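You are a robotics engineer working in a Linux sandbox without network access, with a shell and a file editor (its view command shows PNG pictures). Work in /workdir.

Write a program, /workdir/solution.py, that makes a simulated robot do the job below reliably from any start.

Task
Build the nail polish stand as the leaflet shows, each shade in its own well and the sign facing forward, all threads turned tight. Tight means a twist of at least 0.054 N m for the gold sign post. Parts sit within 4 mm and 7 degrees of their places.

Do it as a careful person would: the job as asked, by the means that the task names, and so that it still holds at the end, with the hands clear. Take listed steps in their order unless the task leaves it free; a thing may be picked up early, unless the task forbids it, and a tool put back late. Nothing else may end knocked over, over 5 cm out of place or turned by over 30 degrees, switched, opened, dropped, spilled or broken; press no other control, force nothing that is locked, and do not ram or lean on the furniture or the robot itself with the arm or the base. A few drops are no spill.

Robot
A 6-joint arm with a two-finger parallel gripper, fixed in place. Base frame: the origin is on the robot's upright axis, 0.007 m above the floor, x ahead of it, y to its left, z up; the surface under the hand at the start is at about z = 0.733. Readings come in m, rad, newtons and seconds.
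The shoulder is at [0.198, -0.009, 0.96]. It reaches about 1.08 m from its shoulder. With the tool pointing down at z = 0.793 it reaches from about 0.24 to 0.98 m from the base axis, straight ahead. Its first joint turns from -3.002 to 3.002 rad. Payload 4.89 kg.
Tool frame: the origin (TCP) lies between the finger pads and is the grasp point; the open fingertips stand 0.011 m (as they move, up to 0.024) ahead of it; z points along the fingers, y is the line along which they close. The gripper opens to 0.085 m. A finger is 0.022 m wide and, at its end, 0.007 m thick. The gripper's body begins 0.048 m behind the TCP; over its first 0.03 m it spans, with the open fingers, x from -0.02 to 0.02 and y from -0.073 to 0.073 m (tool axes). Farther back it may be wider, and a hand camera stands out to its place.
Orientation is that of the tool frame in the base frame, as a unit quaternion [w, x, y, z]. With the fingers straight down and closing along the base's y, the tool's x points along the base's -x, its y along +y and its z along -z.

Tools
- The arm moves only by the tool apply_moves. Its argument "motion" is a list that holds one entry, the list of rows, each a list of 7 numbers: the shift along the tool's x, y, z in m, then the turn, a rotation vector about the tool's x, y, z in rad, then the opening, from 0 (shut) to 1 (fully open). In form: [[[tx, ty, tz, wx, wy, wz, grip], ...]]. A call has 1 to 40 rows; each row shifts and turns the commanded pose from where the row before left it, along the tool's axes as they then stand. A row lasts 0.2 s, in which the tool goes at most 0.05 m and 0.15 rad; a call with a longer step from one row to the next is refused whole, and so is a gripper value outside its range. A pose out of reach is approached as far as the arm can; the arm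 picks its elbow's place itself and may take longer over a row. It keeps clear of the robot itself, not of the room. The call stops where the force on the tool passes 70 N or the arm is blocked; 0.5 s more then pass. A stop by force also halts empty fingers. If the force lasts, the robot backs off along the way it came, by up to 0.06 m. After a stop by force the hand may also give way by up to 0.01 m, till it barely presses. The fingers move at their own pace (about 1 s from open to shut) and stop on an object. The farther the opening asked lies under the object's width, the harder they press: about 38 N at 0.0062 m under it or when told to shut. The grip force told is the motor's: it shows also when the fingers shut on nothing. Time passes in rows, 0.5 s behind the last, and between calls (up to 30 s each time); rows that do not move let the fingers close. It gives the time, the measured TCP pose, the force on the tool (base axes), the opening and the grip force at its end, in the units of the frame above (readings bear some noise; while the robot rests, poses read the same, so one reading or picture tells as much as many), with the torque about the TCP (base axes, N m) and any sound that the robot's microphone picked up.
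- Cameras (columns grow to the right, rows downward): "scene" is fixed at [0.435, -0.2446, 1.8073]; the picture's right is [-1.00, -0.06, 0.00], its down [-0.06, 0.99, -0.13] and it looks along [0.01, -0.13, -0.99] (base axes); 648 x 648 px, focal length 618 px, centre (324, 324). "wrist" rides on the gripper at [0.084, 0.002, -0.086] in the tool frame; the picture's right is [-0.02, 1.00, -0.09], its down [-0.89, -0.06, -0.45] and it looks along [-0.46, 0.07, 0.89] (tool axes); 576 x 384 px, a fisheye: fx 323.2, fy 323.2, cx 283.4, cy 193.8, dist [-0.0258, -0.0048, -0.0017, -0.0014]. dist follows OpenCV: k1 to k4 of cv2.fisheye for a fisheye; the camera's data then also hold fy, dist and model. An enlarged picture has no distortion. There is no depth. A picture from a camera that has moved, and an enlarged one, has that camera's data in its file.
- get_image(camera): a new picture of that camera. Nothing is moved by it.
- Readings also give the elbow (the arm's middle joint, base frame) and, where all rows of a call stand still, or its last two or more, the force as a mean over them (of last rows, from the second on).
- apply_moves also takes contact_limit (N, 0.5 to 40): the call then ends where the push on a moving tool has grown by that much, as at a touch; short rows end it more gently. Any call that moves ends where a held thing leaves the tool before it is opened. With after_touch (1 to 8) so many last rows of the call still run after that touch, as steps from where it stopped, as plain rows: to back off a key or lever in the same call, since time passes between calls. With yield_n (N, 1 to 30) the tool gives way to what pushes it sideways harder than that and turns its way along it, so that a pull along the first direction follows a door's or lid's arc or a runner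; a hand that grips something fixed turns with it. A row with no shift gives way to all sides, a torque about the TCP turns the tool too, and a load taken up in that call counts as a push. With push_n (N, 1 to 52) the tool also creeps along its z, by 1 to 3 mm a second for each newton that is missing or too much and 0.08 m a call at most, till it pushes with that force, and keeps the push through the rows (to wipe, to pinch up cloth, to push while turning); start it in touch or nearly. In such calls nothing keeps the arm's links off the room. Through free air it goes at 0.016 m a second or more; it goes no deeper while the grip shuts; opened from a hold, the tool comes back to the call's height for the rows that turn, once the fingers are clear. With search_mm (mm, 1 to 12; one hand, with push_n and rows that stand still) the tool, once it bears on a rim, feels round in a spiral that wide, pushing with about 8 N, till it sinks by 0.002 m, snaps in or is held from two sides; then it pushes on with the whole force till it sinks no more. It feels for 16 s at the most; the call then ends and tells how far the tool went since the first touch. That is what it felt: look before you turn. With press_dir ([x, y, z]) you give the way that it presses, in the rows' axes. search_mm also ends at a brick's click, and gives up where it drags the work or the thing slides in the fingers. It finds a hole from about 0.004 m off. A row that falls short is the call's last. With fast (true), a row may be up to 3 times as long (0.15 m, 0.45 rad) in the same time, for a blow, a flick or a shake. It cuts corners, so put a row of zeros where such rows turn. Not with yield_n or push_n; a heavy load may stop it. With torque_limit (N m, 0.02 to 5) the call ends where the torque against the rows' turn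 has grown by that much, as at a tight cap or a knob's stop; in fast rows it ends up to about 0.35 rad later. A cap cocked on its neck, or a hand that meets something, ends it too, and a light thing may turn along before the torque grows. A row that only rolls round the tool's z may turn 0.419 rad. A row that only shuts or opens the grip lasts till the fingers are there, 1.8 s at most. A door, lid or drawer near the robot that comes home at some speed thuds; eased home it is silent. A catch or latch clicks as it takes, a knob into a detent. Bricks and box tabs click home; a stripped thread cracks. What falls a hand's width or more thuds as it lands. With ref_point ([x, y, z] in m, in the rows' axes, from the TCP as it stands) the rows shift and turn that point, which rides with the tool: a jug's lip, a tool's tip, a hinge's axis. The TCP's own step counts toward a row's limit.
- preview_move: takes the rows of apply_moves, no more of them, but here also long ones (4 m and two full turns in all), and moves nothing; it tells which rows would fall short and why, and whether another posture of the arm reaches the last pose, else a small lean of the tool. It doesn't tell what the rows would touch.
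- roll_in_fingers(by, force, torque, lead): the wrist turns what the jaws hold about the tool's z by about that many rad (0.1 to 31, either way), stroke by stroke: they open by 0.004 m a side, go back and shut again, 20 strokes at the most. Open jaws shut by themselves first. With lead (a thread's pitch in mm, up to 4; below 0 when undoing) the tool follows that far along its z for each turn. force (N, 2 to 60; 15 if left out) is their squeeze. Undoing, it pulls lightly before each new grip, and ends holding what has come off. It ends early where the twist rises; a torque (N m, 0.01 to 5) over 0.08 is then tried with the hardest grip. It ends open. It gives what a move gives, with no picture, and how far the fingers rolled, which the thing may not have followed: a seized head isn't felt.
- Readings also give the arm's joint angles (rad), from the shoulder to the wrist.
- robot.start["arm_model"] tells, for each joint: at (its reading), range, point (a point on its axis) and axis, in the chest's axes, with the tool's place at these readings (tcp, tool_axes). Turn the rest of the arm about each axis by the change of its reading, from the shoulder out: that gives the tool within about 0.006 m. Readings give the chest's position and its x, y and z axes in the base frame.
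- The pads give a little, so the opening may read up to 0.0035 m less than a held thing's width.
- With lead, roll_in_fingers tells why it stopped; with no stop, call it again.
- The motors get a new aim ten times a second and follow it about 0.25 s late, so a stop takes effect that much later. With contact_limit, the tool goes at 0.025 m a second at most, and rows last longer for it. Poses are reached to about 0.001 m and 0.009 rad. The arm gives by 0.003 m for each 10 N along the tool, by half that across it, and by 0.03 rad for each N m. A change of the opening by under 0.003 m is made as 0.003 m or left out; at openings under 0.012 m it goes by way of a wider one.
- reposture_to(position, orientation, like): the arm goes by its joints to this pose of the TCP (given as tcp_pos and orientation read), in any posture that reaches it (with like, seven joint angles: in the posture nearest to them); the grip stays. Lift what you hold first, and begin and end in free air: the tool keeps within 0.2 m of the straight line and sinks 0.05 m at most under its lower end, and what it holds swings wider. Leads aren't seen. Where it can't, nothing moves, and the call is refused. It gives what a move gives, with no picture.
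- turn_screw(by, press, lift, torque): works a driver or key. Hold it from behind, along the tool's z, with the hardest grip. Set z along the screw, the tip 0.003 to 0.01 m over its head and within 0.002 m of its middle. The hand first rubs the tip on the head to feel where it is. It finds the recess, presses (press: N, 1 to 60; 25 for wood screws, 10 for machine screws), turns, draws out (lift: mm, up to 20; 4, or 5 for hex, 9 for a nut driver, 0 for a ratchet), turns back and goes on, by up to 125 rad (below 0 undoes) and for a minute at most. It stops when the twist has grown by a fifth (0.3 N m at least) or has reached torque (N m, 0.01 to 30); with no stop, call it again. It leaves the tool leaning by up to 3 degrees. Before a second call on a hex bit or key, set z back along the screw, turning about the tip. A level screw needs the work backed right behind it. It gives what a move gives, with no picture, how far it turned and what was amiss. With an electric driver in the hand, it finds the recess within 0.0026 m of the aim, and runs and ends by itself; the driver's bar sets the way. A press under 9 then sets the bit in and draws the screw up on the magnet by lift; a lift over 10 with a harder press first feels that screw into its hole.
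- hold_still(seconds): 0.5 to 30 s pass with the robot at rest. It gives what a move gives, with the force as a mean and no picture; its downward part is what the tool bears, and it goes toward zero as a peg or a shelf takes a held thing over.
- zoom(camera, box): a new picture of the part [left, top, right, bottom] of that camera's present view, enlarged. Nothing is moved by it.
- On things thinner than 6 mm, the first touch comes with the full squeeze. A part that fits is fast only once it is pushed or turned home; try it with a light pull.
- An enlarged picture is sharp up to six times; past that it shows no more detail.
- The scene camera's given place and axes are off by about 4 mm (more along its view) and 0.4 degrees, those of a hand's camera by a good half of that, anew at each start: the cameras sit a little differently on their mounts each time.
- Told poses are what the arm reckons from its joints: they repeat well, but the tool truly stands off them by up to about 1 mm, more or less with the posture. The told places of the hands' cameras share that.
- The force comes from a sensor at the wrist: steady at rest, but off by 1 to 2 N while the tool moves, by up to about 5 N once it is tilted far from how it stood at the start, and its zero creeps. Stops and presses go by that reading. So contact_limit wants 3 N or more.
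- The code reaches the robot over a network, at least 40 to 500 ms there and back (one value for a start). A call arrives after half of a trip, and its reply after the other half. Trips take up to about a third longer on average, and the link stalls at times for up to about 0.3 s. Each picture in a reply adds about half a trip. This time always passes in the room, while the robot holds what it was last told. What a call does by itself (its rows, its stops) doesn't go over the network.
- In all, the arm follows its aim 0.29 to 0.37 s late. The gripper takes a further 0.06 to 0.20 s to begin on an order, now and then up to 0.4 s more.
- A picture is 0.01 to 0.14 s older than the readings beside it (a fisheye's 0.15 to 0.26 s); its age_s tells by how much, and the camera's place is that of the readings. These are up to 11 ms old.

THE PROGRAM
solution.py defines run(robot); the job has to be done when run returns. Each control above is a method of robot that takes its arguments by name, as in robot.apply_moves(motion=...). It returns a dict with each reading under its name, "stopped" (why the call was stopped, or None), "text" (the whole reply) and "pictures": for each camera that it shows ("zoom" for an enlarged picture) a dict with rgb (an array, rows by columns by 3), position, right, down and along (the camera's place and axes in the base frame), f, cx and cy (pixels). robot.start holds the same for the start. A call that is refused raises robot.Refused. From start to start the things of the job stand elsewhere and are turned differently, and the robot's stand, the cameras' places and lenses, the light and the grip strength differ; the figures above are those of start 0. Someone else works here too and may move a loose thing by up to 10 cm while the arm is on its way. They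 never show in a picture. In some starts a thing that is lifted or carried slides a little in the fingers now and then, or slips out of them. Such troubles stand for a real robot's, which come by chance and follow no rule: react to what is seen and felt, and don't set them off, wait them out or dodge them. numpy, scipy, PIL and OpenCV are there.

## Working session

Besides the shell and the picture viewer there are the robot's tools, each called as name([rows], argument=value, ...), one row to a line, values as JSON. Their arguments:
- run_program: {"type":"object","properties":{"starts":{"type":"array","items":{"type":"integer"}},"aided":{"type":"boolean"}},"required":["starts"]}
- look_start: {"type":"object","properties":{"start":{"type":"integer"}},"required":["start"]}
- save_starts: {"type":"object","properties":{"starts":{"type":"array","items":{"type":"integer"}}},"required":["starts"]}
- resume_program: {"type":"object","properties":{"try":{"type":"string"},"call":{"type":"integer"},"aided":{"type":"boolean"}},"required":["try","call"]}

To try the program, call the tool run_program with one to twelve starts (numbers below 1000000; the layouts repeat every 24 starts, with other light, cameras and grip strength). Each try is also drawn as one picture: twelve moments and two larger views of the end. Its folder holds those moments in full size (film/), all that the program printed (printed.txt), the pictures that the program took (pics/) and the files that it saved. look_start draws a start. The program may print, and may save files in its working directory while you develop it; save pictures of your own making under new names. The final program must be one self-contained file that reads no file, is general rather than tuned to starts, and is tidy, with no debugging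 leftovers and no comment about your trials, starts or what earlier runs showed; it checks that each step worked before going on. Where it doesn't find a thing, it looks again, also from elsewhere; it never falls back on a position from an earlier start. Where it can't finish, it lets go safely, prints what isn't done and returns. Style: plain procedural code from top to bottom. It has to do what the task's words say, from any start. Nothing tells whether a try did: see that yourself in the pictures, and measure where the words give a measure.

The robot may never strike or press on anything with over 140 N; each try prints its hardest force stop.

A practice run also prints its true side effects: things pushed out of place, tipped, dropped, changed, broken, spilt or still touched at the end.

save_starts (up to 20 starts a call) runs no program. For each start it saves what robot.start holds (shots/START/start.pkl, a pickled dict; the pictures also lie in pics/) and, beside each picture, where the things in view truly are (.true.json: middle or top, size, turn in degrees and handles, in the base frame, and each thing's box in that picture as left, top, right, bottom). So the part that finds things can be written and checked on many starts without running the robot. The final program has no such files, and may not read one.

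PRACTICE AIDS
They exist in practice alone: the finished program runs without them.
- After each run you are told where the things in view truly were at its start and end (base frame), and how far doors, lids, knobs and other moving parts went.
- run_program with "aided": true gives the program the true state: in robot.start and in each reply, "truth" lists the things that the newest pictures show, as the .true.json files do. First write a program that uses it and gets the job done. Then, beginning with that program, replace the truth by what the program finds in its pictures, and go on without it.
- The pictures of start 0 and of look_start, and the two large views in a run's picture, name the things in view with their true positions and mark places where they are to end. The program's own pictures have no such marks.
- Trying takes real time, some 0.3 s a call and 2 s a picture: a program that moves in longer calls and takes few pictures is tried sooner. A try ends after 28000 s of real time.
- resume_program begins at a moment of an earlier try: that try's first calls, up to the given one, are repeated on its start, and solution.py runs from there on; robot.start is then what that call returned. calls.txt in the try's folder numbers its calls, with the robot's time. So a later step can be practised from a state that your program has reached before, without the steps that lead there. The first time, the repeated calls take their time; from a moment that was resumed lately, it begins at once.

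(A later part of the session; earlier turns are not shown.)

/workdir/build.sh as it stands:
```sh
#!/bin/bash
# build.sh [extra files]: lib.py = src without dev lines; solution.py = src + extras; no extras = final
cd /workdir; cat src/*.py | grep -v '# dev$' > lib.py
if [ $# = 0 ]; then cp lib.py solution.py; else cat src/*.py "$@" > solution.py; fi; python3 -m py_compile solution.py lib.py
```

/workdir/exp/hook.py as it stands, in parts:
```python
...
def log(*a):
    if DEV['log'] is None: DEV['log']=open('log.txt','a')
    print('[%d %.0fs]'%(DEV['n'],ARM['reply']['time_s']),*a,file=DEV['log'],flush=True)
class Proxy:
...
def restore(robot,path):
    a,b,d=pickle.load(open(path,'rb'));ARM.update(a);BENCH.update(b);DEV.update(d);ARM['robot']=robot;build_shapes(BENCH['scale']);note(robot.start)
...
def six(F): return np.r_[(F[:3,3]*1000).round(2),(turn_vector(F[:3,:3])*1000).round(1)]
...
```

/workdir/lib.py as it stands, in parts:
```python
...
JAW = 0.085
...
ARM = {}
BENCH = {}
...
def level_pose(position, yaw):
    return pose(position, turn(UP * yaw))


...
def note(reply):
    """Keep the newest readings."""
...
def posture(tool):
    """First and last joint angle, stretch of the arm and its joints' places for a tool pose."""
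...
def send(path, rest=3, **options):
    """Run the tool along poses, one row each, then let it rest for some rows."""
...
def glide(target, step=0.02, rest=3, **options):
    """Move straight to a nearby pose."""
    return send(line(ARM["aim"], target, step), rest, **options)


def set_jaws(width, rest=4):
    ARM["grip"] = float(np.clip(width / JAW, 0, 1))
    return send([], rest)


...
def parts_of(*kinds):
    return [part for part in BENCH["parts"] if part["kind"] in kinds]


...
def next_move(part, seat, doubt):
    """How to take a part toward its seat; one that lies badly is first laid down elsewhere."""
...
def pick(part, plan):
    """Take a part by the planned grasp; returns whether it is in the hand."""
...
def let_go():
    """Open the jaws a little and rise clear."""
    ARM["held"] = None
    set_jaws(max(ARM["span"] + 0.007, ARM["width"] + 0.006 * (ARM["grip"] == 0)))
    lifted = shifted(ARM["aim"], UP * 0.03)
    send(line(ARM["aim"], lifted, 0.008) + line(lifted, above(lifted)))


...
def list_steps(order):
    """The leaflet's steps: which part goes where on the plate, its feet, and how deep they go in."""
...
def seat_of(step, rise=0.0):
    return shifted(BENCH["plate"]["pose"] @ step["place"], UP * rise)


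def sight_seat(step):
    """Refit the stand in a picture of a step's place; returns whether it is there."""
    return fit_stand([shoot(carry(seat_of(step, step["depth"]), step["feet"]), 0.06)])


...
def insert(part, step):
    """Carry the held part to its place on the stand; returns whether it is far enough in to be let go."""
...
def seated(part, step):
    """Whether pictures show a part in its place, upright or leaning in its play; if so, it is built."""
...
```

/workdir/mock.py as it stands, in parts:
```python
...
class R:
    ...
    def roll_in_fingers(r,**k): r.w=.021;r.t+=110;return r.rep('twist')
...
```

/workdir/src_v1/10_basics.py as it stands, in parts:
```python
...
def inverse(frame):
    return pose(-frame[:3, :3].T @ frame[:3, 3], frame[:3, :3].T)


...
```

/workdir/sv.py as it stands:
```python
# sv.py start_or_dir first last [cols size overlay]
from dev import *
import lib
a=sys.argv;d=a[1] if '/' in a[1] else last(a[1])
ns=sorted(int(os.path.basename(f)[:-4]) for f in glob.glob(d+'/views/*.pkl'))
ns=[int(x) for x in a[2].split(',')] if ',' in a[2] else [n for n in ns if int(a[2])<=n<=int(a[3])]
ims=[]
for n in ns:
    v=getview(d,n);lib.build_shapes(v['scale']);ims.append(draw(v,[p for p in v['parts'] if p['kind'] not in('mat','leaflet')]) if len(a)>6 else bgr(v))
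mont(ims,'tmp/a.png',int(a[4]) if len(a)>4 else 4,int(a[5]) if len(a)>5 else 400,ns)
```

```bash
cd /workdir; python3 sm.py 27 29 | grep -v 'FLY the held'
```

```text
===== /workdir/runs/024_start27
   rail 3 [0.93, 0.91, 0.89];   post 2 [0.91, 0.91, 0.46, 0.32];   side 2 [0.85, 0.84, 0.4, 0.3];   bottle 12 [0.89, 0.85, 0.83, 0.82, 0.82, 0.82, 0.81, 0.81, 0.8, 0.8, 0.75, 0.68, 0.45];   sign 1 [0.86, 0.53]
[83 211s] FORCED DROP 10 40 <left post
[84 211s] apgrip_width: 0.0|heard: thud <left post
[86 222s] FIND AGAIN post [359.9 108.8 180.3] <left post
[96 246s] STEP left post 1 [336.9 37.1 -15.7] True cost 0.02 total 0.02 spare 0.016  
[127 406s] stand 127 0.18 [ 2.99 7.25 0. 0. 0. 29.4 ] <left post
[134 423s] FORCED DROP 12 31 <right post
[135 423s] agrip_width: 0.0|heard: thud <right post
[137 434s] FIND AGAIN post [228.9 92.8 123. ] <right post
   post 1 [0.9, 0.45, 0.44]
[147 458s] found post 0.9 [322.3 105. -15.6] [ 0.0766 -0.5661 0.8365] [0. 0. 1.] <right post
[147 458s] STEP right post 1 [322.3 105. -15.7] True cost 0.02 total 0.02 spare 0.016  
[157 487s] stand 157 0.16 [ -6.3 10.96 0. -0. -0. -77.6 ] <right post
[167 514s] stand 159 0.29 [ -0.62 0.32 0.24 0. 0. -13.4 ] <right post
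[167 514s] stand 159 0.77 [ -30.28 -15.73 0.2 -0. -0. -373.4 ] <right post
[187 658s] stand 187 0.93 [ -4.55 3.02 -0.01 -0. 0. -35.9 ] <right post
[194 678s] FORCED DROP 13 40 <left side
[195 678s] agrip_width: 0.0|heard: thud <left side
[197 688s] FIND AGAIN side [171.3 135. 212.3] <left side
   side 1 [0.86, 0.36, 0.32]
[207 715s] found side 0.86 [262.3 166.6 5. ] [ 0.1302 -0.4487 0.7694] [ 1. -0. -0.] <left side
[207 715s] STEP left side 1 [190. 208.9 -15.9] True cost 0.04 total 0.07 spare 0.016  
[230 772s] STEP right side 0 [262.2 167.4 4.2] False cost 0.60 total 6.78 spare 0.016 [-48.9 5.3 2.8] 
[237 790s] hold 237 0.28 [ 0.27 -0. 0.23 0. -0. -0. ] 0.0161 <right side
[237 790s] FORCED DROP 11 39 <right side
[238 790s] agrip_width: 0.0|heard: thud <right side
[240 800s] FIND AGAIN side [230.6 157.8 200.7] <right side
   side 1 [0.8]
[250 825s] found side 0.8 [248.4 174.3 -4.9] [ 0.1411 -0.462 0.7698] [0.98 0.01 0.2 ] <right side
[250 825s] STEP right side 1 [248.4 174.3 -4.9] True cost 0.98 total 1.67 spare 0.016  
[278 900s] FORCED DROP 13 38 <front rail
[279 900s] agrip_width: 0.0|heard: thud <front rail
[281 912s] FIND AGAIN rail [229.1 80.6 196.7] <front rail
[291 938s] gone yellow bottle 0.3839797848687094 <front rail
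   rail 1 [0.91]
[291 938s] found rail 0.91 [255.9 97.4 -15.3] [ 0.1636 -0.4393 0.7577] [0. 0. 1.] <front rail
   bottle 1 [0.87]
[291 938s] found bottle 0.87 [114.7 -97.1 -15.6] [ 0.3754 -0.3258 0.7849] [0. 0. 1.] <front rail
[291 938s] named yellow bottle [191.7666 180.0303 30.5557] [191.3105 181.8311 41.5781] <front rail
[291 938s] STEP front rail 1 [255.9 97.4 -15.3] True cost 0.04 total 0.50 spare 0.009  
[312 998s] STEP middle rail 0 [330.1 -0.2 -15.4] True cost 1.03 total 2.77 spare 0.005  
[319 1018s] FORCED DROP 22 40 <middle rail
[320 1018s] grip_width: 0.0|heard: thud <middle rail
[322 1032s] FIND AGAIN rail [179. -42. 217.2] <middle rail
   rail 1 [0.91]
[332 1056s] found rail 0.91 [168.3 -50.1 -15.7] [ 0.3067 -0.3448 0.7574] [-0. 0. 1.] <middle rail
[332 1056s] STEP middle rail 1 [300.2 48.1 -15.4] True cost 0.04 total 0.17 spare 0.016  
[360 1132s] FORCED DROP 20 38 <back rail
[361 1132s] grip_width: 0.0|heard: thud, thud, thud, thud <back rail
[363 1145s] FIND AGAIN rail [ 60.7 4. 196.9] <back rail
[373 1168s] gone green bottle 0.405022319731903 <back rail
[373 1168s] gone grey bottle 0.2931588094266993 <back rail
[373 1168s] gone yellow bottle 0.36544813714957586 <back rail
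   rail 1 [0.95]
[373 1168s] found rail 0.95 [ 40.6 -134.3 -16.2] [ 0.4588 -0.3247 0.7569] [-0. -0. 1.] <back rail
   bottle 3 [0.47, 0.45, 0.38]
[379 1199s] closer 0.54 [239.3 168.1 -8.9] <back rail
[385 1216s] closer 0.52 [216.6 220.7 -10. ] <back rail
[391 1234s] closer 0.3 [ -32. -224. -7.7] <back rail
   bottle 3 [0.42, 0.49, 0.34]
[451 1360s] closer 0.42 [-551.2 85.6 -15.6] <back rail
[457 1392s] closer 0.53 [173.6 139.6 -8.1] <back rail
[457 1392s] closer 0.33 [-549. 49. -28.9] <back rail
   bottle 3 [0.42, 0.44, 0.41, 0.36]
[519 1534s] closer 0.47 [607.7 18.2 -3.2] <back rail
[525 1571s] closer 0.47 [-367.8 173.1 -31.9] <back rail
[525 1571s] closer 0.4 [-421.3 95.9 -12.4] <back rail
[525 1571s] closer 0.37 [-548.6 49.4 -29.4] <back rail
[525 1571s] GAVE UP back rail not found: bottle, bottle, bottle <back rail
[525 1571s] Traceback (most recent call last): <back rail
  File "solution.py", line 1778, in run
    build_in(steps[0])
    ~~~~~~~~^^^^^^^^^^
  File "solution.py", line 1844, in build_in
    try: _bi(step)
         ~~~^^^^^^
  File "solution.py", line 1751, in build_in
    find_again(part)
    ~~~~~~~~~~^^^^^^
  File "solution.py", line 1264, in find_again
    take_stock(views, np.array(stations[0][:2]) + [[-0.25], [0.25]])
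    ~~~~~~~~~~^^^^^^^^^^^^^^^^^^^^^^^^^^^^^^^^^^^^^^^^^^^^^^^^^^^^^^
  File "solution.py", line 1246, in take_stock
    raise RuntimeError("not found: " + ", ".join(missing))
RuntimeError: not found: bottle, bottle, bottle
R18.3 R2.40 0.38 0.15x 0.01 R17.9 R2.32 0.33 0.02 | glance 0.77/0.91; hold 0.28/0.93; stand 0.16/0.88; gap post 3.60/3.80; gap side -0.35/-0.28; gap rail -0.05/0.05 [525 1571s] SAVE fail real 1877 cpu 192
===== /workdir/runs/024_start29
   rail 3 [0.85, 0.83, 0.8];   post 2 [0.9, 0.88, 0.33, 0.32];   side 2 [0.81, 0.8];   bottle 12 [0.85, 0.83, 0.8, 0.79, 0.79, 0.77, 0.77, 0.74, 0.76, 0.76, 0.76, 0.72];   sign 1 [0.83, 0.47]
[83 240s] FORCED DROP 22 39 <left post
[84 240s] apgrip_width: 0.0|heard: thud <left post
[86 254s] FIND AGAIN post [ 2.6 65.5 176.3] <left post
   post 1 [0.91, 0.35]
[96 283s] found post 0.91 [38.8 63.4 0.4] [ 0.4352 -0.5468 0.8469] [0. 0. 1.] <left post
[96 283s] STEP left post 1 [38.8 63.4 -0. ] True cost 0.02 total 0.02 spare 0.016  
[131 476s] FORCED DROP 12 29 <right post
[132 476s] agrip_width: 0.0|heard: thud <right post
[134 488s] FIND AGAIN post [174.5 85.4 119.6] <right post
[144 516s] gone side 0.42526513071837996 <right post
   post 1 [0.51, 0.37]
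[150 541s] closer 0.57 [ 75.8 230.3 -41.9] <right post
[156 561s] closer 0.36 [438.6 216.7 -22.8] <right post
[156 561s] found post 0.57 [ 75.8 230.3 -41.9] [ 0.4257 -0.7188 0.8026] [ 0.2 -0.07 0.98] <right post
   side 1 [0.79, 0.36, 0.37]
[156 561s] found side 0.79 [215.8 103.7 -15.3] [ 0.2607 -0.6068 0.7949] [-0.19 -0. 0.98] <right post
[156 561s] STEP right post 1 [ 75.8 230.3 -41.9] True cost 0.03 total 0.08 spare 0.016  
[158 571s] glance post 158 0.55 [-0.82 1.21 0.26 1. -0.3 4.6 ] <right post
[160 576s] glance post 160 0.38 [ 0.21 -3.05 -0.27 -1.5 0.5 -7. ] <right post
[162 582s] FIND AGAIN post [ 74.9 231.5 -41.9] <right post
   post 1 [0.36, 0.37, 0.32]
[178 632s] closer 0.4 [268.5 408.8 -19.7] <right post
[184 650s] closer 0.39 [289.9 243.3 -17.4] <right post
[190 670s] closer 0.33 [287.1 238.3 -18.3] <right post
   post 1 [0.48, 0.36, 0.34]
[256 853s] closer 0.39 [-165. 251.3 -23.2] <right post
[262 874s] closer 0.35 [-267.3 253.8 -23.9] <right post
[268 894s] closer 0.33 [ 190.8 -149.6 1.2] <right post
   post 1 [0.4, 0.37, 0.35]
[330 1060s] closer 0.4 [-522.6 275.4 -19.4] <right post
[336 1102s] closer 0.32 [563.3 237.5 -17.6] <right post
[342 1124s] closer 0.34 [-266.1 254.8 -24. ] <right post
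[342 1124s] GAVE UP right post not found: post <right post
[342 1124s] Traceback (most recent call last): <right post
  File "solution.py", line 1778, in run
    build_in(steps[0])
    ~~~~~~~~^^^^^^^^^^
  File "solution.py", line 1844, in build_in
    try: _bi(step)
         ~~~^^^^^^
  File "solution.py", line 1751, in build_in
    find_again(part)
    ~~~~~~~~~~^^^^^^
  File "solution.py", line 1264, in find_again
    take_stock(views, np.array(stations[0][:2]) + [[-0.25], [0.25]])
    ~~~~~~~~~~^^^^^^^^^^^^^^^^^^^^^^^^^^^^^^^^^^^^^^^^^^^^^^^^^^^^^^
  File "solution.py", line 1246, in take_stock
    raise RuntimeError("not found: " + ", ".join(missing))
RuntimeError: not found: post
R15.3 R8.79 0.29 0.01 | glance 0.38/0.91; hold 0.87/0.92; stand 0.80/0.82; gap post 3.80/3.80 [342 1124s] SAVE fail real 1013 cpu 122
```

```bash
cd /workdir; python3 sv.py runs/024_start29 136,138,140,142 0 4 400; cp tmp/a.png tmp/b.png;  python3 sv.py runs/024_start27 201,232,234,237 0 4 400 1; python3 -c "
import cv2,numpy as np
cv2.imwrite('tmp/a.png',np.vstack([cv2.imread('tmp/b.png'),cv2.imread('tmp/a.png')]))"
```

```text
(no output)
```

View /workdir/tmp/a.png

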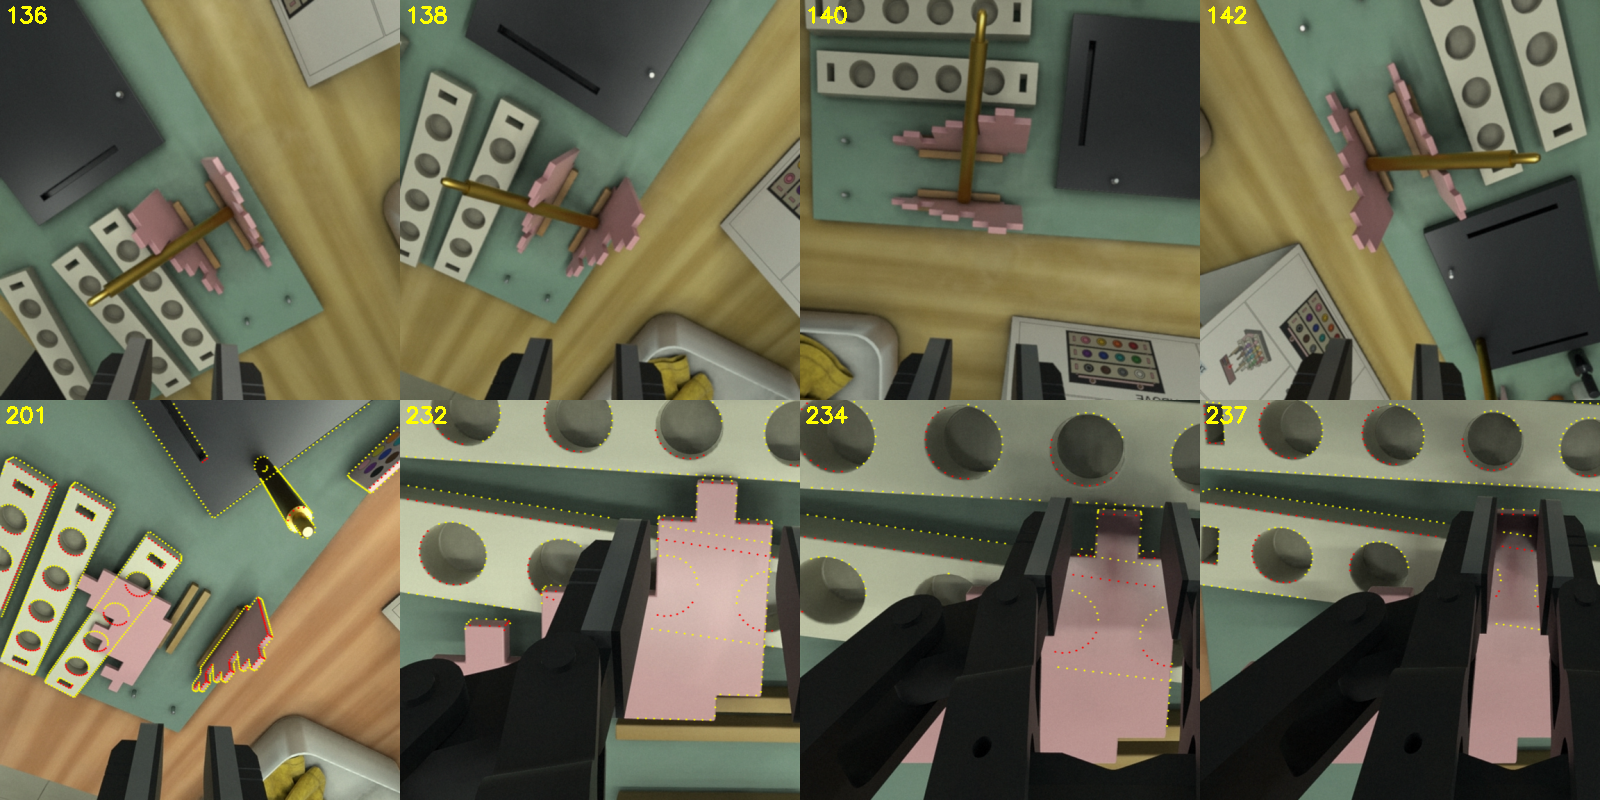

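```bash
cd /workdir && ls runs/024_start27/*.pkl | head -3; grep -E 'twist|roll_in' runs/024_start27/log.txt | tr -s ' ' | cut -c1-110; cat > exp/e6.py <<'E'

def run(robot):
    robot=Proxy(robot);restore(robot,'/workdir/runs/024_start27/state_76.pkl')
    steps=list_steps(BENCH['order']);step=steps[0]
    plan=min((next_move(p,seat_of(step),0) for p in parts_of('post')),key=lambda e:e['total']);part=plan['part']
    step["place"] = inverse(BENCH["plate"]["pose"]) @ plan["seat"]
    pick(part,plan);insert(part,step);ARM['held']=None
    for _ in range(3):
        reply = note(ARM["robot"].roll_in_fingers(by=25, force=4, torque=0.025, lead=0.8))
        ARM.update(aim=ARM["tool"], trust=1, grip=ARM["width"] / JAW)
        if reply["stopped"]: break
    send([]);sight_seat(step)
    for torque,push,rate in ((.076,8,.015),(.1,8,.008),(.15,8,.008),(.2,8,.008),(.3,20,.008),(.45,30,.008)):
        set_jaws(ARM["span"] + 0.008)
        if posture(ARM["tool"])["roll"] > 2.4: glide(ARM["aim"] @ level_pose([0, 0, 0], -1.5))
        set_jaws(0);b=ARM['tool'];ARM['trust']=0
        r=send([],6,push_n=push);log('PUSHED',six(inverse(b)@ARM['tool']),r['wrist_force'],r['ft_torque'],r['stopped'])
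        r=send([ARM["aim"] @ level_pose([0, 0, 0], rate*k) for k in range(1,36 if rate>.01 else 20)],0,torque_limit=torque,push_n=push)
        log('TWIST',torque,six(inverse(b)@ARM['tool']),r['wrist_force'],r['ft_torque'],r['stopped'],r['text'].split('\n')[-2:])
        set_jaws(ARM["span"] + 0.008);log('OPEN',six(inverse(b)@ARM['tool']));sight_seat(step)
    let_go();seated(part,step)
E
./build.sh exp/hook.py exp/e6.py
```

```text
runs/024_start27/state_127.pkl
runs/024_start27/state_187.pkl
runs/024_start27/state_230.pkl
[114 284s] roll_in_fingers {'by': 25, 'force': 4, 'torque': 0.025, 'lead': 0.8} wrist_force: [-0.7, -0.2, -0.6
[115 352s] roll_in_fingers {'by': 25, 'force': 4, 'torque': 0.025, 'lead': 0.8} wrist_force: [-1.0, 0.4, -0.7]
[118 388s] twist 0.0756 0.3767985303756149 True [-0.05, -0.15, 0.03] [0.08, -0.26, -0.03]
[121 396s] twist 0.0999 0.14565226760082883 False [0.09, -0.24, 0.04] [0.01, -0.18, 0.11]
[124 401s] twist 0.0756 0.010190141435947318 True [-0.03, -0.22, 0.01] [0.07, -0.19, -0.09]
[177 540s] roll_in_fingers {'by': 25, 'force': 4, 'torque': 0.025, 'lead': 0.8} wrist_force: [-1.1, -0.6, -0.7
[178 610s] roll_in_fingers {'by': 25, 'force': 4, 'torque': 0.025, 'lead': 0.8} wrist_force: [-1.2, -0.5, -0.5
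[181 648s] twist 0.0756 0.32782051961525543 True [0.03, -0.15, 0.0] [-0.02, -0.14, -0.08]
[184 653s] twist 0.0999 0.02009605245736379 True [0.02, -0.09, -0.02] [0.06, -0.2, -0.08]
```

resume_program(try="024_start27", call=76)

```text
start 27: the program ran to its end; ended at 372 s after 61 calls; force stops 0; side effects: the hand isn't clear of stand post1; picture: runs/025_start27/film.png
truly, at the start (base frame, m): pink stepped side middle [0.177, -0.513, 0.8], turned -92.0 degrees; pink stepped side middle [0.175, -0.569, 0.8], turned -92.0 degrees; cream bottle rail middle [0.139, -0.319, 0.757], turned -5.0 degrees; cream bottle rail middle [0.146, -0.376, 0.757], turned -4.0 degrees; cream bottle rail middle [0.136, -0.441, 0.757], turned -10.0 degrees; red nail polish middle [0.706, -0.508, 0.784], turned 74.0 degrees; orange nail polish middle [0.678, -0.369, 0.784], turned -57.0 degrees; yellow nail polish middle [0.366, -0.343, 0.784], turned -113.0 degrees; pink nail polish middle [0.44, -0.292, 0.784], turned -137.0 degrees; green nail polish middle [0.403, -0.313, 0.784], turned 137.0 degrees; teal nail polish middle [0.65, -0.302, 0.784], turned -129.0 degrees; blue nail polish middle [0.763, -0.405, 0.784], turned -110.0 degrees; purple nail polish middle [0.599, -0.435, 0.784], turned 64.0 degrees; white nail polish middle [0.769, -0.525, 0.784], turned -34.0 degrees; grey nail polish middle [0.465, -0.34, 0.784], turned -174.0 degrees; brown nail polish middle [0.737, -0.347, 0.784], turned 12.0 degrees
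truly, at the end (base frame, m): pink stepped side middle [0.177, -0.513, 0.8], turned -92.0 degrees; pink stepped side middle [0.175, -0.569, 0.8], turned -92.0 degrees; cream bottle rail middle [0.139, -0.319, 0.757], turned -5.0 degrees; cream bottle rail middle [0.146, -0.376, 0.757], turned -4.0 degrees; cream bottle rail middle [0.136, -0.441, 0.757], turned -10.0 degrees; red nail polish middle [0.706, -0.509, 0.784], turned 74.0 degrees; orange nail polish middle [0.678, -0.369, 0.784], turned -57.0 degrees; yellow nail polish middle [0.366, -0.343, 0.784], turned -113.0 degrees; pink nail polish middle [0.44, -0.292, 0.784], turned -137.0 degrees; green nail polish middle [0.403, -0.313, 0.784], turned 137.0 degrees; teal nail polish middle [0.65, -0.302, 0.784], turned -129.0 degrees; blue nail polish middle [0.763, -0.405, 0.784], turned -110.0 degrees; purple nail polish middle [0.599, -0.435, 0.784], turned 64.0 degrees; white nail polish middle [0.769, -0.525, 0.784], turned -34.0 degrees; grey nail polish middle [0.465, -0.34, 0.784], turned -174.0 degrees; brown nail polish middle [0.737, -0.347, 0.784], turned 12.0 degrees
```

```bash
cd /workdir && ./lg 27 | sed -n '/gaps/,$p' | tr -s ' ' | cut -c1-250
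```

```text
[94 201s] gaps [3.7]
[95 201s] roll_in_fingers {'by': 25, 'force': 4, 'torque': 0.025, 'lead': 0.8} wrist_force: [-1.9, -0.3, -0.4]|mean force: [-1.88, -0.15, -0.59]|ft_torque: [0.05, -0.28, -0.02]|grip_width: 0.0211|fingers rolled: 15.184|strokes: 6
[96 261s] roll_in_fingers {'by': 25, 'force': 4, 'torque': 0.025, 'lead': 0.8} wrist_force: [-0.8, -0.7, -0.8]|mean force: [-0.88, -0.62, -0.94]|ft_torque: [0.09, -0.12, 0.0]|grip_width: 0.0205|fingers rolled: 4.904|strokes: 4|stopped: the twist at t
[98 300s] stand 98 0.9 [ 0.88 1.62 -0. 0. 0. 6.2 ]
[101 306s] PUSHED [-0.06 0.13 -0. 0. -0. -2.8 ] [-1.8, 1.1, 7.6] [0.14, -0.13, 0.02] None
[102 313s] TWIST 0.076 [ -0.15 0.71 -0.11 -4.8 0.9 367.6 ] [-1.5, 0.3, -0.2] [-0.04, -0.11, -0.04] stopped in row 26: the torque grew by the amount asked; the commanded pose is now the measured one ['chest axes: [[1.0, 0.0, 0.0001], [0.0, 1.0, 0.0], 
[103 316s] OPEN [ -0.15 0.71 -0.11 -4.8 0.9 367.6 ]
[104 316s] stand 104 0.87 [-1.33 0.35 -0. -0. -0. -8.3 ]
[107 321s] PUSHED [-0. 0.14 -0. -0. -0. -1.8 ] [-1.9, 2.1, 9.5] [0.1, -0.07, 0.01] None
[108 323s] TWIST 0.1 [-0.15 0.28 -0. -2.6 1.1 6.3 ] [-1.2, -0.4, -0.7] [-0.07, -0.21, -0.04] stopped in row 4: the torque grew by the amount asked; the commanded pose is now the measured one ['chest axes: [[1.0, 0.0, 0.0], [0.0, 1.0, 0.0], [0.0, 0.0,
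[109 324s] OPEN [-0.15 0.28 -0. -2.6 1.1 6.3 ]
[110 324s] stand 110 0.87 [-0.65 -0.04 -0. -0. -0. -6. ]
[113 330s] PUSHED [-0.08 0.21 -0. 0. 0. -0.8 ] [-2.0, 1.7, 7.3] [0.08, -0.14, -0.01] None
[114 332s] TWIST 0.15 [-0.22 0.21 -0. -1.8 -0.8 6.3 ] [-0.8, -0.4, -0.1] [-0.03, -0.17, -0.08] stopped in row 4: the torque grew by the amount asked; the commanded pose is now the measured one ['chest axes: [[1.0, 0.0, 0.0], [0.0, 1.0, 0.0], [0.0, 0.
[115 334s] OPEN [-0.22 0.21 -0. -1.8 -0.8 6.3 ]
[116 334s] stand 116 0.86 [ -1.06 0.05 -0. -0. -0. -10.4 ]
[119 340s] PUSHED [-0.07 0.21 0. 2.6 -1.1 -2.6 ] [-1.6, 1.4, 7.9] [0.11, -0.11, -0.02] None
[120 341s] TWIST 0.2 [-0.08 0.35 0. 0.8 -1.8 10. ] [-1.0, -0.2, -0.5] [-0.03, -0.17, -0.03] stopped in row 5: the torque grew by the amount asked; the commanded pose is now the measured one ['chest axes: [[1.0, 0.0, 0.0], [0.0, 1.0, 0.0], [0.0, 0.0, 
[121 343s] OPEN [-0.08 0.35 0. 0.8 -1.8 10. ]
[122 343s] stand 122 0.86 [-0.44 -0.72 -0. -0. -0. -7.3 ]
[125 349s] PUSHED [ 0.07 0.5 -0.1 1.1 2.6 -0. ] [-2.6, 3.2, 19.6] [0.26, -0.06, -0.07] None
[126 350s] TWIST 0.3 [-0.15 0.99 -0.1 -1.8 -0.8 8.9 ] [-1.1, -0.2, 0.4] [-0.03, -0.16, 0.02] stopped in row 4: the torque grew by the amount asked; the commanded pose is now the measured one ['chest axes: [[1.0, 0.0, 0.0], [0.0, 1.0, 0.0], [0.0, 0.0,
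[127 352s] OPEN [-0.15 0.99 -0.1 -1.8 -0.8 8.9 ]
[128 352s] stand 128 0.85 [-0.84 0.63 -0. -0. -0. -4.7 ]
[131 358s] PUSHED [-0.35 0.5 0.3 1.1 2.6 0. ] [-3.1, 5.4, 29.8] [0.3, 0.04, -0.06] None
[132 364s] TWIST 0.45 [ -0.7 1.27 0.8 -0.6 -9.1 140.5 ] [-3.3, 2.7, 29.1] [0.19, 0.16, 0.34] None ['chest position: [-0.0005, 0.0005, 0.96]', 'chest axes: [[1.0, 0.0, 0.0005], [0.0, 1.0, -0.0006], [-0.0005, 0.0006, 1.0]]']
[133 366s] OPEN [ -0.41 2.4 0.6 -6.2 -11.3 140.4 ]
[134 366s] stand 134 0.76 [-1.7 1.99 -0. -0. -0. -5.8 ]
[137 372s] stand 137 0.9 [ 0.41 0.47 -0.01 -0. 0. 5.5 ]
[137 372s] glance post 137 0.9 [-0.22 0.39 0.49 0.4 0.4 0.1 ]
```

```bash
cd /workdir && cat build.sh && wc -l src/*.py
```

```text
#!/bin/bash
# build.sh [extra files]: lib.py = src without dev lines; solution.py = src + extras; no extras = final
cd /workdir; cat src/*.py | grep -v '# dev$' > lib.py
if [ $# = 0 ]; then cp lib.py solution.py; else cat src/*.py "$@" > solution.py; fi; python3 -m py_compile solution.py lib.py
   86 src/10_basics.py
  148 src/20_motion.py
   83 src/30_camera.py
  285 src/40_shapes.py
  149 src/45_fit.py
   49 src/50_find.py
  139 src/55_detect.py
   63 src/60_shades.py
  102 src/65_travel.py
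  199 src/70_survey.py
  158 src/75_grasp.py
  160 src/80_handle.py
  165 src/90_build.py
 1786 total
```

```bash
cd /workdir && cat src/10_basics.py src/20_motion.py src/30_camera.py
```

```text
"""Build the nail polish stand shown on the leaflet.

The hand camera is calibrated on the base plate, every part is found by fitting
its shape to pictures, and each one is then picked, measured in the fingers,
fitted by touch and checked. Poses are 4 x 4 matrices in the robot's base frame.
"""
from functools import lru_cache
from itertools import product

import cv2
import numpy as np
from numpy.linalg import inv as inverse
from scipy import ndimage
from scipy.linalg import eigvalsh
from scipy.optimize import linear_sum_assignment
from scipy.spatial.transform import Rotation

MM = 0.001
UP = np.array([0.0, 0.0, 1.0])
JAW = 0.085
SURFACE = 0.733
STRETCH = 0.99
TIGHT = 0.054

# What the program knows of the robot and of the bench; filled in by run().
ARM = {}
BENCH = {}


# ------------------------------------------------------------------ geometry

def turn(vector):
    return Rotation.from_rotvec(vector).as_matrix()


def turn_vector(matrix):
    return Rotation.from_matrix(matrix).as_rotvec()


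def pose(position=(0, 0, 0), axes=np.eye(3)):
    result = np.eye(4)
    result[:3, :3] = axes
    result[:3, 3] = position
    return result


def level_pose(position, yaw):
    return pose(position, turn(UP * yaw))


def carry(frame, points):
    """Points given in a frame, expressed in that frame's parent."""
    return np.asarray(points, float) @ frame[:3, :3].T + frame[:3, 3]


def shifted(frame, shift):
    return pose(frame[:3, 3] + shift, frame[:3, :3])


def unit(vectors):
    vectors = np.asarray(vectors, float)
    return vectors / (np.linalg.norm(vectors, axis=-1, keepdims=True) + 1e-12)


def length(vector):
    return float(np.linalg.norm(vector))


def heading(vector):
    return float(np.arctan2(vector[1], vector[0]))


def wrap(angle):
    return (angle + np.pi) % (2 * np.pi) - np.pi


def swing(start, end):
    """Rotation vector of the shortest turn from one direction to another."""
    axis = np.cross(start, end)
    return unit(axis) * np.arctan2(length(axis), np.dot(start, end))


def hand_axes(yaw, pitch=0.0):
    """Fingers down and the camera looking toward yaw; pitch lowers its gaze."""
    return turn(UP * yaw) @ np.diag([-1.0, 1.0, -1.0]) @ turn([0, pitch, 0])


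# -------------------------------------------------------------------- motion

def note(reply):
    """Keep the newest readings."""
    w, x, y, z = reply["orientation"]
    ARM["reply"] = reply
    ARM["tool"] = pose(reply["tcp_pos"], Rotation.from_quat([x, y, z, w]).as_matrix())
    ARM["width"] = reply["grip_width"]
    return reply


def wake(robot):
    """Take the arm's dimensions and first readings."""
    model = robot.start["arm_model"]
    point, across = np.array(model["point"]), np.array(model["axis"][1])
    ARM.update(
        robot=robot,
        root=np.array(robot.start["chest position"]) + point[0],
        upper=length(np.cross(point[3] - point[1], across)),
        fore=length(np.cross(point[4] - point[3], across)),
        offset=float((point[6] - point[0]) @ across),
        wrist=abs((point[6] - point[5]) @ model["axis"][5]),
        hand=abs((model["tcp"] - point[5]) @ model["axis"][6]),
        fisheye=robot.start["pictures"]["wrist"], lens=np.eye(4), mounts=[], held=None)
    note(robot.start)
    ARM.update(aim=ARM["tool"], trust=0, grip=min(1.0, ARM["width"] / JAW))
    learn_mount(ARM["fisheye"])


def posture(tool):
    """First and last joint angle, stretch of the arm and its joints' places for a tool pose."""
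    along = tool[:3, 2]
    wrist = tool[:3, 3] - ARM["hand"] * along
    radius = length((wrist - ARM["root"])[:2])
    waist = heading(wrist - ARM["root"]) - np.arcsin(min(1.0, ARM["offset"] / radius))
    across = np.array([-np.sin(waist), np.cos(waist), 0.0])
    back = unit(np.cross(across, along))
    knuckle = wrist + ARM["wrist"] * back
    chord = knuckle - ARM["offset"] * across - ARM["root"]
    share = 0.5 + (ARM["upper"] ** 2 - ARM["fore"] ** 2) / (2 * chord @ chord)
    bend = np.sqrt(max(0.0, ARM["upper"] ** 2 - share ** 2 * chord @ chord))
    elbow = ARM["root"] + share * chord + bend * np.cross(unit(chord), across)
    return dict(waist=waist, radius=radius, skew=abs(across @ along),
                roll=np.arctan2(tool[:3, 0] @ np.cross(along, back), tool[:3, 0] @ back),
                stretch=length(chord) / (ARM["upper"] + ARM["fore"]),
                places=np.array([wrist, knuckle, ARM["root"] + chord, elbow]))


def reachable(tool):
    """Whether the arm can take a pose with room to spare, clear of its own camera mast."""
    joints = posture(tool)
    mast = -1.89 if joints["radius"] > 0.47 else -1.83 if joints["places"][0, 2] < 1.35 else -1.45
    return (0.25 < joints["stretch"] < STRETCH and joints["radius"] > 0.27 and joints["waist"] > mast
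            and joints["skew"] < 0.9 and abs(joints["roll"]) < 2.98)


def drawn_in(tool):
    """A pose moved toward the robot as far as the arm's length demands."""
    inward = np.append(unit(ARM["root"][:2] - tool[:2, 3]), 0)
    for _ in range(100):
        if posture(tool)["stretch"] < STRETCH:
            break
        tool = shifted(tool, 2 * MM * inward)
    return tool


def send(path, rest=3, **options):
    """Run the tool along poses, one row each, then let it rest for some rows."""
    rows, last = [], ARM["aim"]
    for frame in path:
        step = inverse(last) @ frame
        rows.append([*step[:3, 3], *turn_vector(step[:3, :3]), ARM["grip"]])
        last = frame
    rows += [[0, 0, 0, 0, 0, 0, ARM["grip"]]] * rest
    for first in range(0, len(rows), 40):
        batch = np.array(rows[first:first + 40], float).tolist()
        reply = note(ARM["robot"].apply_moves(motion=[batch], **options))
        if reply["stopped"]:
            break
    # The joints move in small steps, so the commanded pose is a running mean of readings.
    miss = inverse(last) @ ARM["tool"]
    astray = length(miss[:3, 3]) > 2.5 * MM or length(turn_vector(miss[:3, :3])) > 0.025
    ARM["trust"] = 1 if reply["stopped"] or astray else min(ARM["trust"] + 1, 4)
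    ARM["aim"] = last @ pose(miss[:3, 3] / ARM["trust"],
                             turn(turn_vector(miss[:3, :3]) / ARM["trust"]))
    if ARM["held"]:
        ARM["held"]["pose"] = ARM["tool"] @ ARM["hold"]
        if not gripping():
            ARM["held"] = None
    return reply


def gripping():
    """Whether the jaws stand at the width of what they were to take."""
    return -3.5 * MM < ARM["width"] - ARM["span"] < 2.5 * MM


def eased(rows):
    """Fractions of a move that starts and ends gently."""
    count = int(np.ceil(rows))
    if count < 2:
        return np.array([1.0])
    pace = np.array([0.35, 0.7] + [1.0] * (count - 2) + [0.7, 0.35])
    return np.cumsum(pace) / pace.sum()


def line(start, end, step=0.02, angle=0.12):
    shift = end[:3, 3] - start[:3, 3]
    spin = turn_vector(start[:3, :3].T @ end[:3, :3])
    return [pose(start[:3, 3] + share * shift, start[:3, :3] @ turn(share * spin))
            for share in eased(max(length(shift) / step, length(spin) / angle))]


def sweep(start, end):
    """Poses between two far ones, turning the way that the last joint allows."""
    leans, yaws, windings, wrists = [], [], [], []
    for frame in (start, end):
        lean = swing(-UP, frame[:3, 2])
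        joints = posture(frame)
        leans.append(lean)
        yaws.append(heading(turn(-lean) @ -frame[:3, 0]))
        windings.append(joints["waist"] - joints["roll"])
        wrists.append((joints["places"][0] - ARM["root"])[:2])
    winding = windings[1] - windings[0]
    spin = winding + wrap(yaws[1] - yaws[0] - winding)
    nearest = min(length(wrists[0]), length(wrists[1]), 0.36)
    path = []
    for share in eased(max(length(end[:3, 3] - start[:3, 3]) / 0.03,
                           (abs(spin) + length(leans[1] - leans[0])) / 0.14)):
        axes = turn(leans[0] + share * (leans[1] - leans[0])) @ hand_axes(yaws[0] + share * spin)
        wrist = wrists[0] + share * (wrists[1] - wrists[0])
        wrist = ARM["root"][:2] + unit(wrist) * max(nearest, length(wrist))
        height = start[2, 3] + share * (end[2, 3] - start[2, 3])
        frame = pose([*(wrist + ARM["hand"] * axes[:2, 2]), height], axes)
        path += line(path[-1] if path else start, drawn_in(frame), 0.045, 0.145)
    return path


def glide(target, step=0.02, rest=3, **options):
    """Move straight to a nearby pose."""
    return send(line(ARM["aim"], target, step), rest, **options)


def set_jaws(width, rest=4):
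    ARM["grip"] = float(np.clip(width / JAW, 0, 1))
    return send([], rest)


# ------------------------------------------------------------------- cameras

def told_pose(picture):
    axes = np.column_stack([picture["right"], picture["down"], picture["along"]])
    return pose(picture["position"], Rotation.from_matrix(axes).as_matrix())


def learn_mount(picture):
    """Average the hand camera's told place on the tool over all pictures."""
    ARM["mounts"].append(inverse(ARM["tool"]) @ told_pose(picture))
    mean = np.median(ARM["mounts"], axis=0)
    ARM["mount"] = pose(mean[:3, 3], Rotation.from_matrix(mean[:3, :3]).as_matrix())


def make_view(picture):
    """A picture with what is needed to project into it."""
    return dict(pose=told_pose(picture), f=picture["f"], rgb=np.asarray(picture["rgb"], np.float32),
                centre=np.array([picture["cx"], picture["cy"]]) - 0.5)


def project(view, points):
    """Pixels of base frame points, and whether they lie in the picture."""
    local = (np.asarray(points, float) - view["pose"][:3, 3]) @ view["pose"][:3, :3]
    pixels = view["f"] * local[..., :2] / np.maximum(local[..., 2:], 1e-3) + view["centre"]
    size = np.array(view["rgb"].shape[1::-1])
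    return pixels, (local[..., 2] > 0.02) & np.all((pixels > 2) & (pixels < size - 3), axis=-1)


def rays_through(view, pixels):
    return np.column_stack([(pixels - view["centre"]) / view["f"], np.ones(len(pixels))]) @ view["pose"][:3, :3].T


def sample(image, pixels):
    """Image values at pixels of any array shape."""
    flat = np.clip(pixels, -9, 9999).reshape(-1, 2).astype(np.float32)
    padded = np.zeros((len(flat) // 1024 * 1024 + 1024, 2), np.float32)
    padded[:len(flat)] = flat
    values = cv2.remap(image, padded.reshape(-1, 1024, 2), None, cv2.INTER_LINEAR,
                       borderMode=cv2.BORDER_REPLICATE)
    return values.reshape(len(padded), -1)[:len(flat)].reshape(pixels.shape[:-1] + image.shape[2:])


def camera_on(tool):
    return tool @ ARM["mount"] @ ARM["lens"]


def shoot_window(middle, half):
    """Enlarged hand picture of a square window, given as tangents off the camera's axis."""
    lens = ARM["fisheye"]
    centre = np.array([lens["cx"], lens["cy"]])
    size = np.array(lens["rgb"].shape[1::-1])
    half = max(half, size[0] / lens["f"] / 12)
    ticks = np.linspace(-half, half, 9)
    grid = np.stack(np.meshgrid(ticks, ticks), axis=-1) + middle
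    angle = np.arctan(np.linalg.norm(grid, axis=-1, keepdims=True))
    bent = angle * (1 + sum(k * angle ** (2 * i + 2) for i, k in enumerate(lens["dist"])))
    pixels = centre + lens["f"] * bent * unit(grid)
    low = np.clip([pixels[:, 0, 0].max(), pixels[0, :, 1].max()], 0, size - 30)
    high = np.clip([pixels[:, -1, 0].min(), pixels[-1, :, 1].min()], low + 30, size)
    box = [int(round(value)) for value in (*low, *high)]
    picture = ARM["robot"].zoom(camera="wrist", box=box)["pictures"]["zoom"]
    learn_mount(picture)
    told = told_pose(picture)
    tool = told @ inverse(ARM["mount"])
    return dict(make_view(picture), told=told, pose=told @ ARM["lens"], tool=tool,
                hand=placed(gripper_solids(ARM["width"]), tool))


def shoot(points, margin=0.01):
    """Enlarged hand picture that holds these points."""
    local = carry(inverse(camera_on(ARM["tool"])), np.reshape(points, (-1, 3)))
    depth = np.maximum(local[:, 2:], 0.03)
    low = np.clip(((local[:, :2] - margin) / depth).min(axis=0), -1.2, 1.2)
    high = np.clip(((local[:, :2] + margin) / depth).max(axis=0), -1.2, 1.2)
    return shoot_window((low + high) / 2, (high - low).max() / 2)


def viewpoint(target, yaw, pitch, distance):
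    """Tool pose that puts a point this far from the camera, a little above its axis."""
    camera = camera_on(pose(axes=hand_axes(yaw, pitch)))
    return pose(target - carry(camera, unit([0, -0.2, 1]) * distance), hand_axes(yaw, pitch))
```

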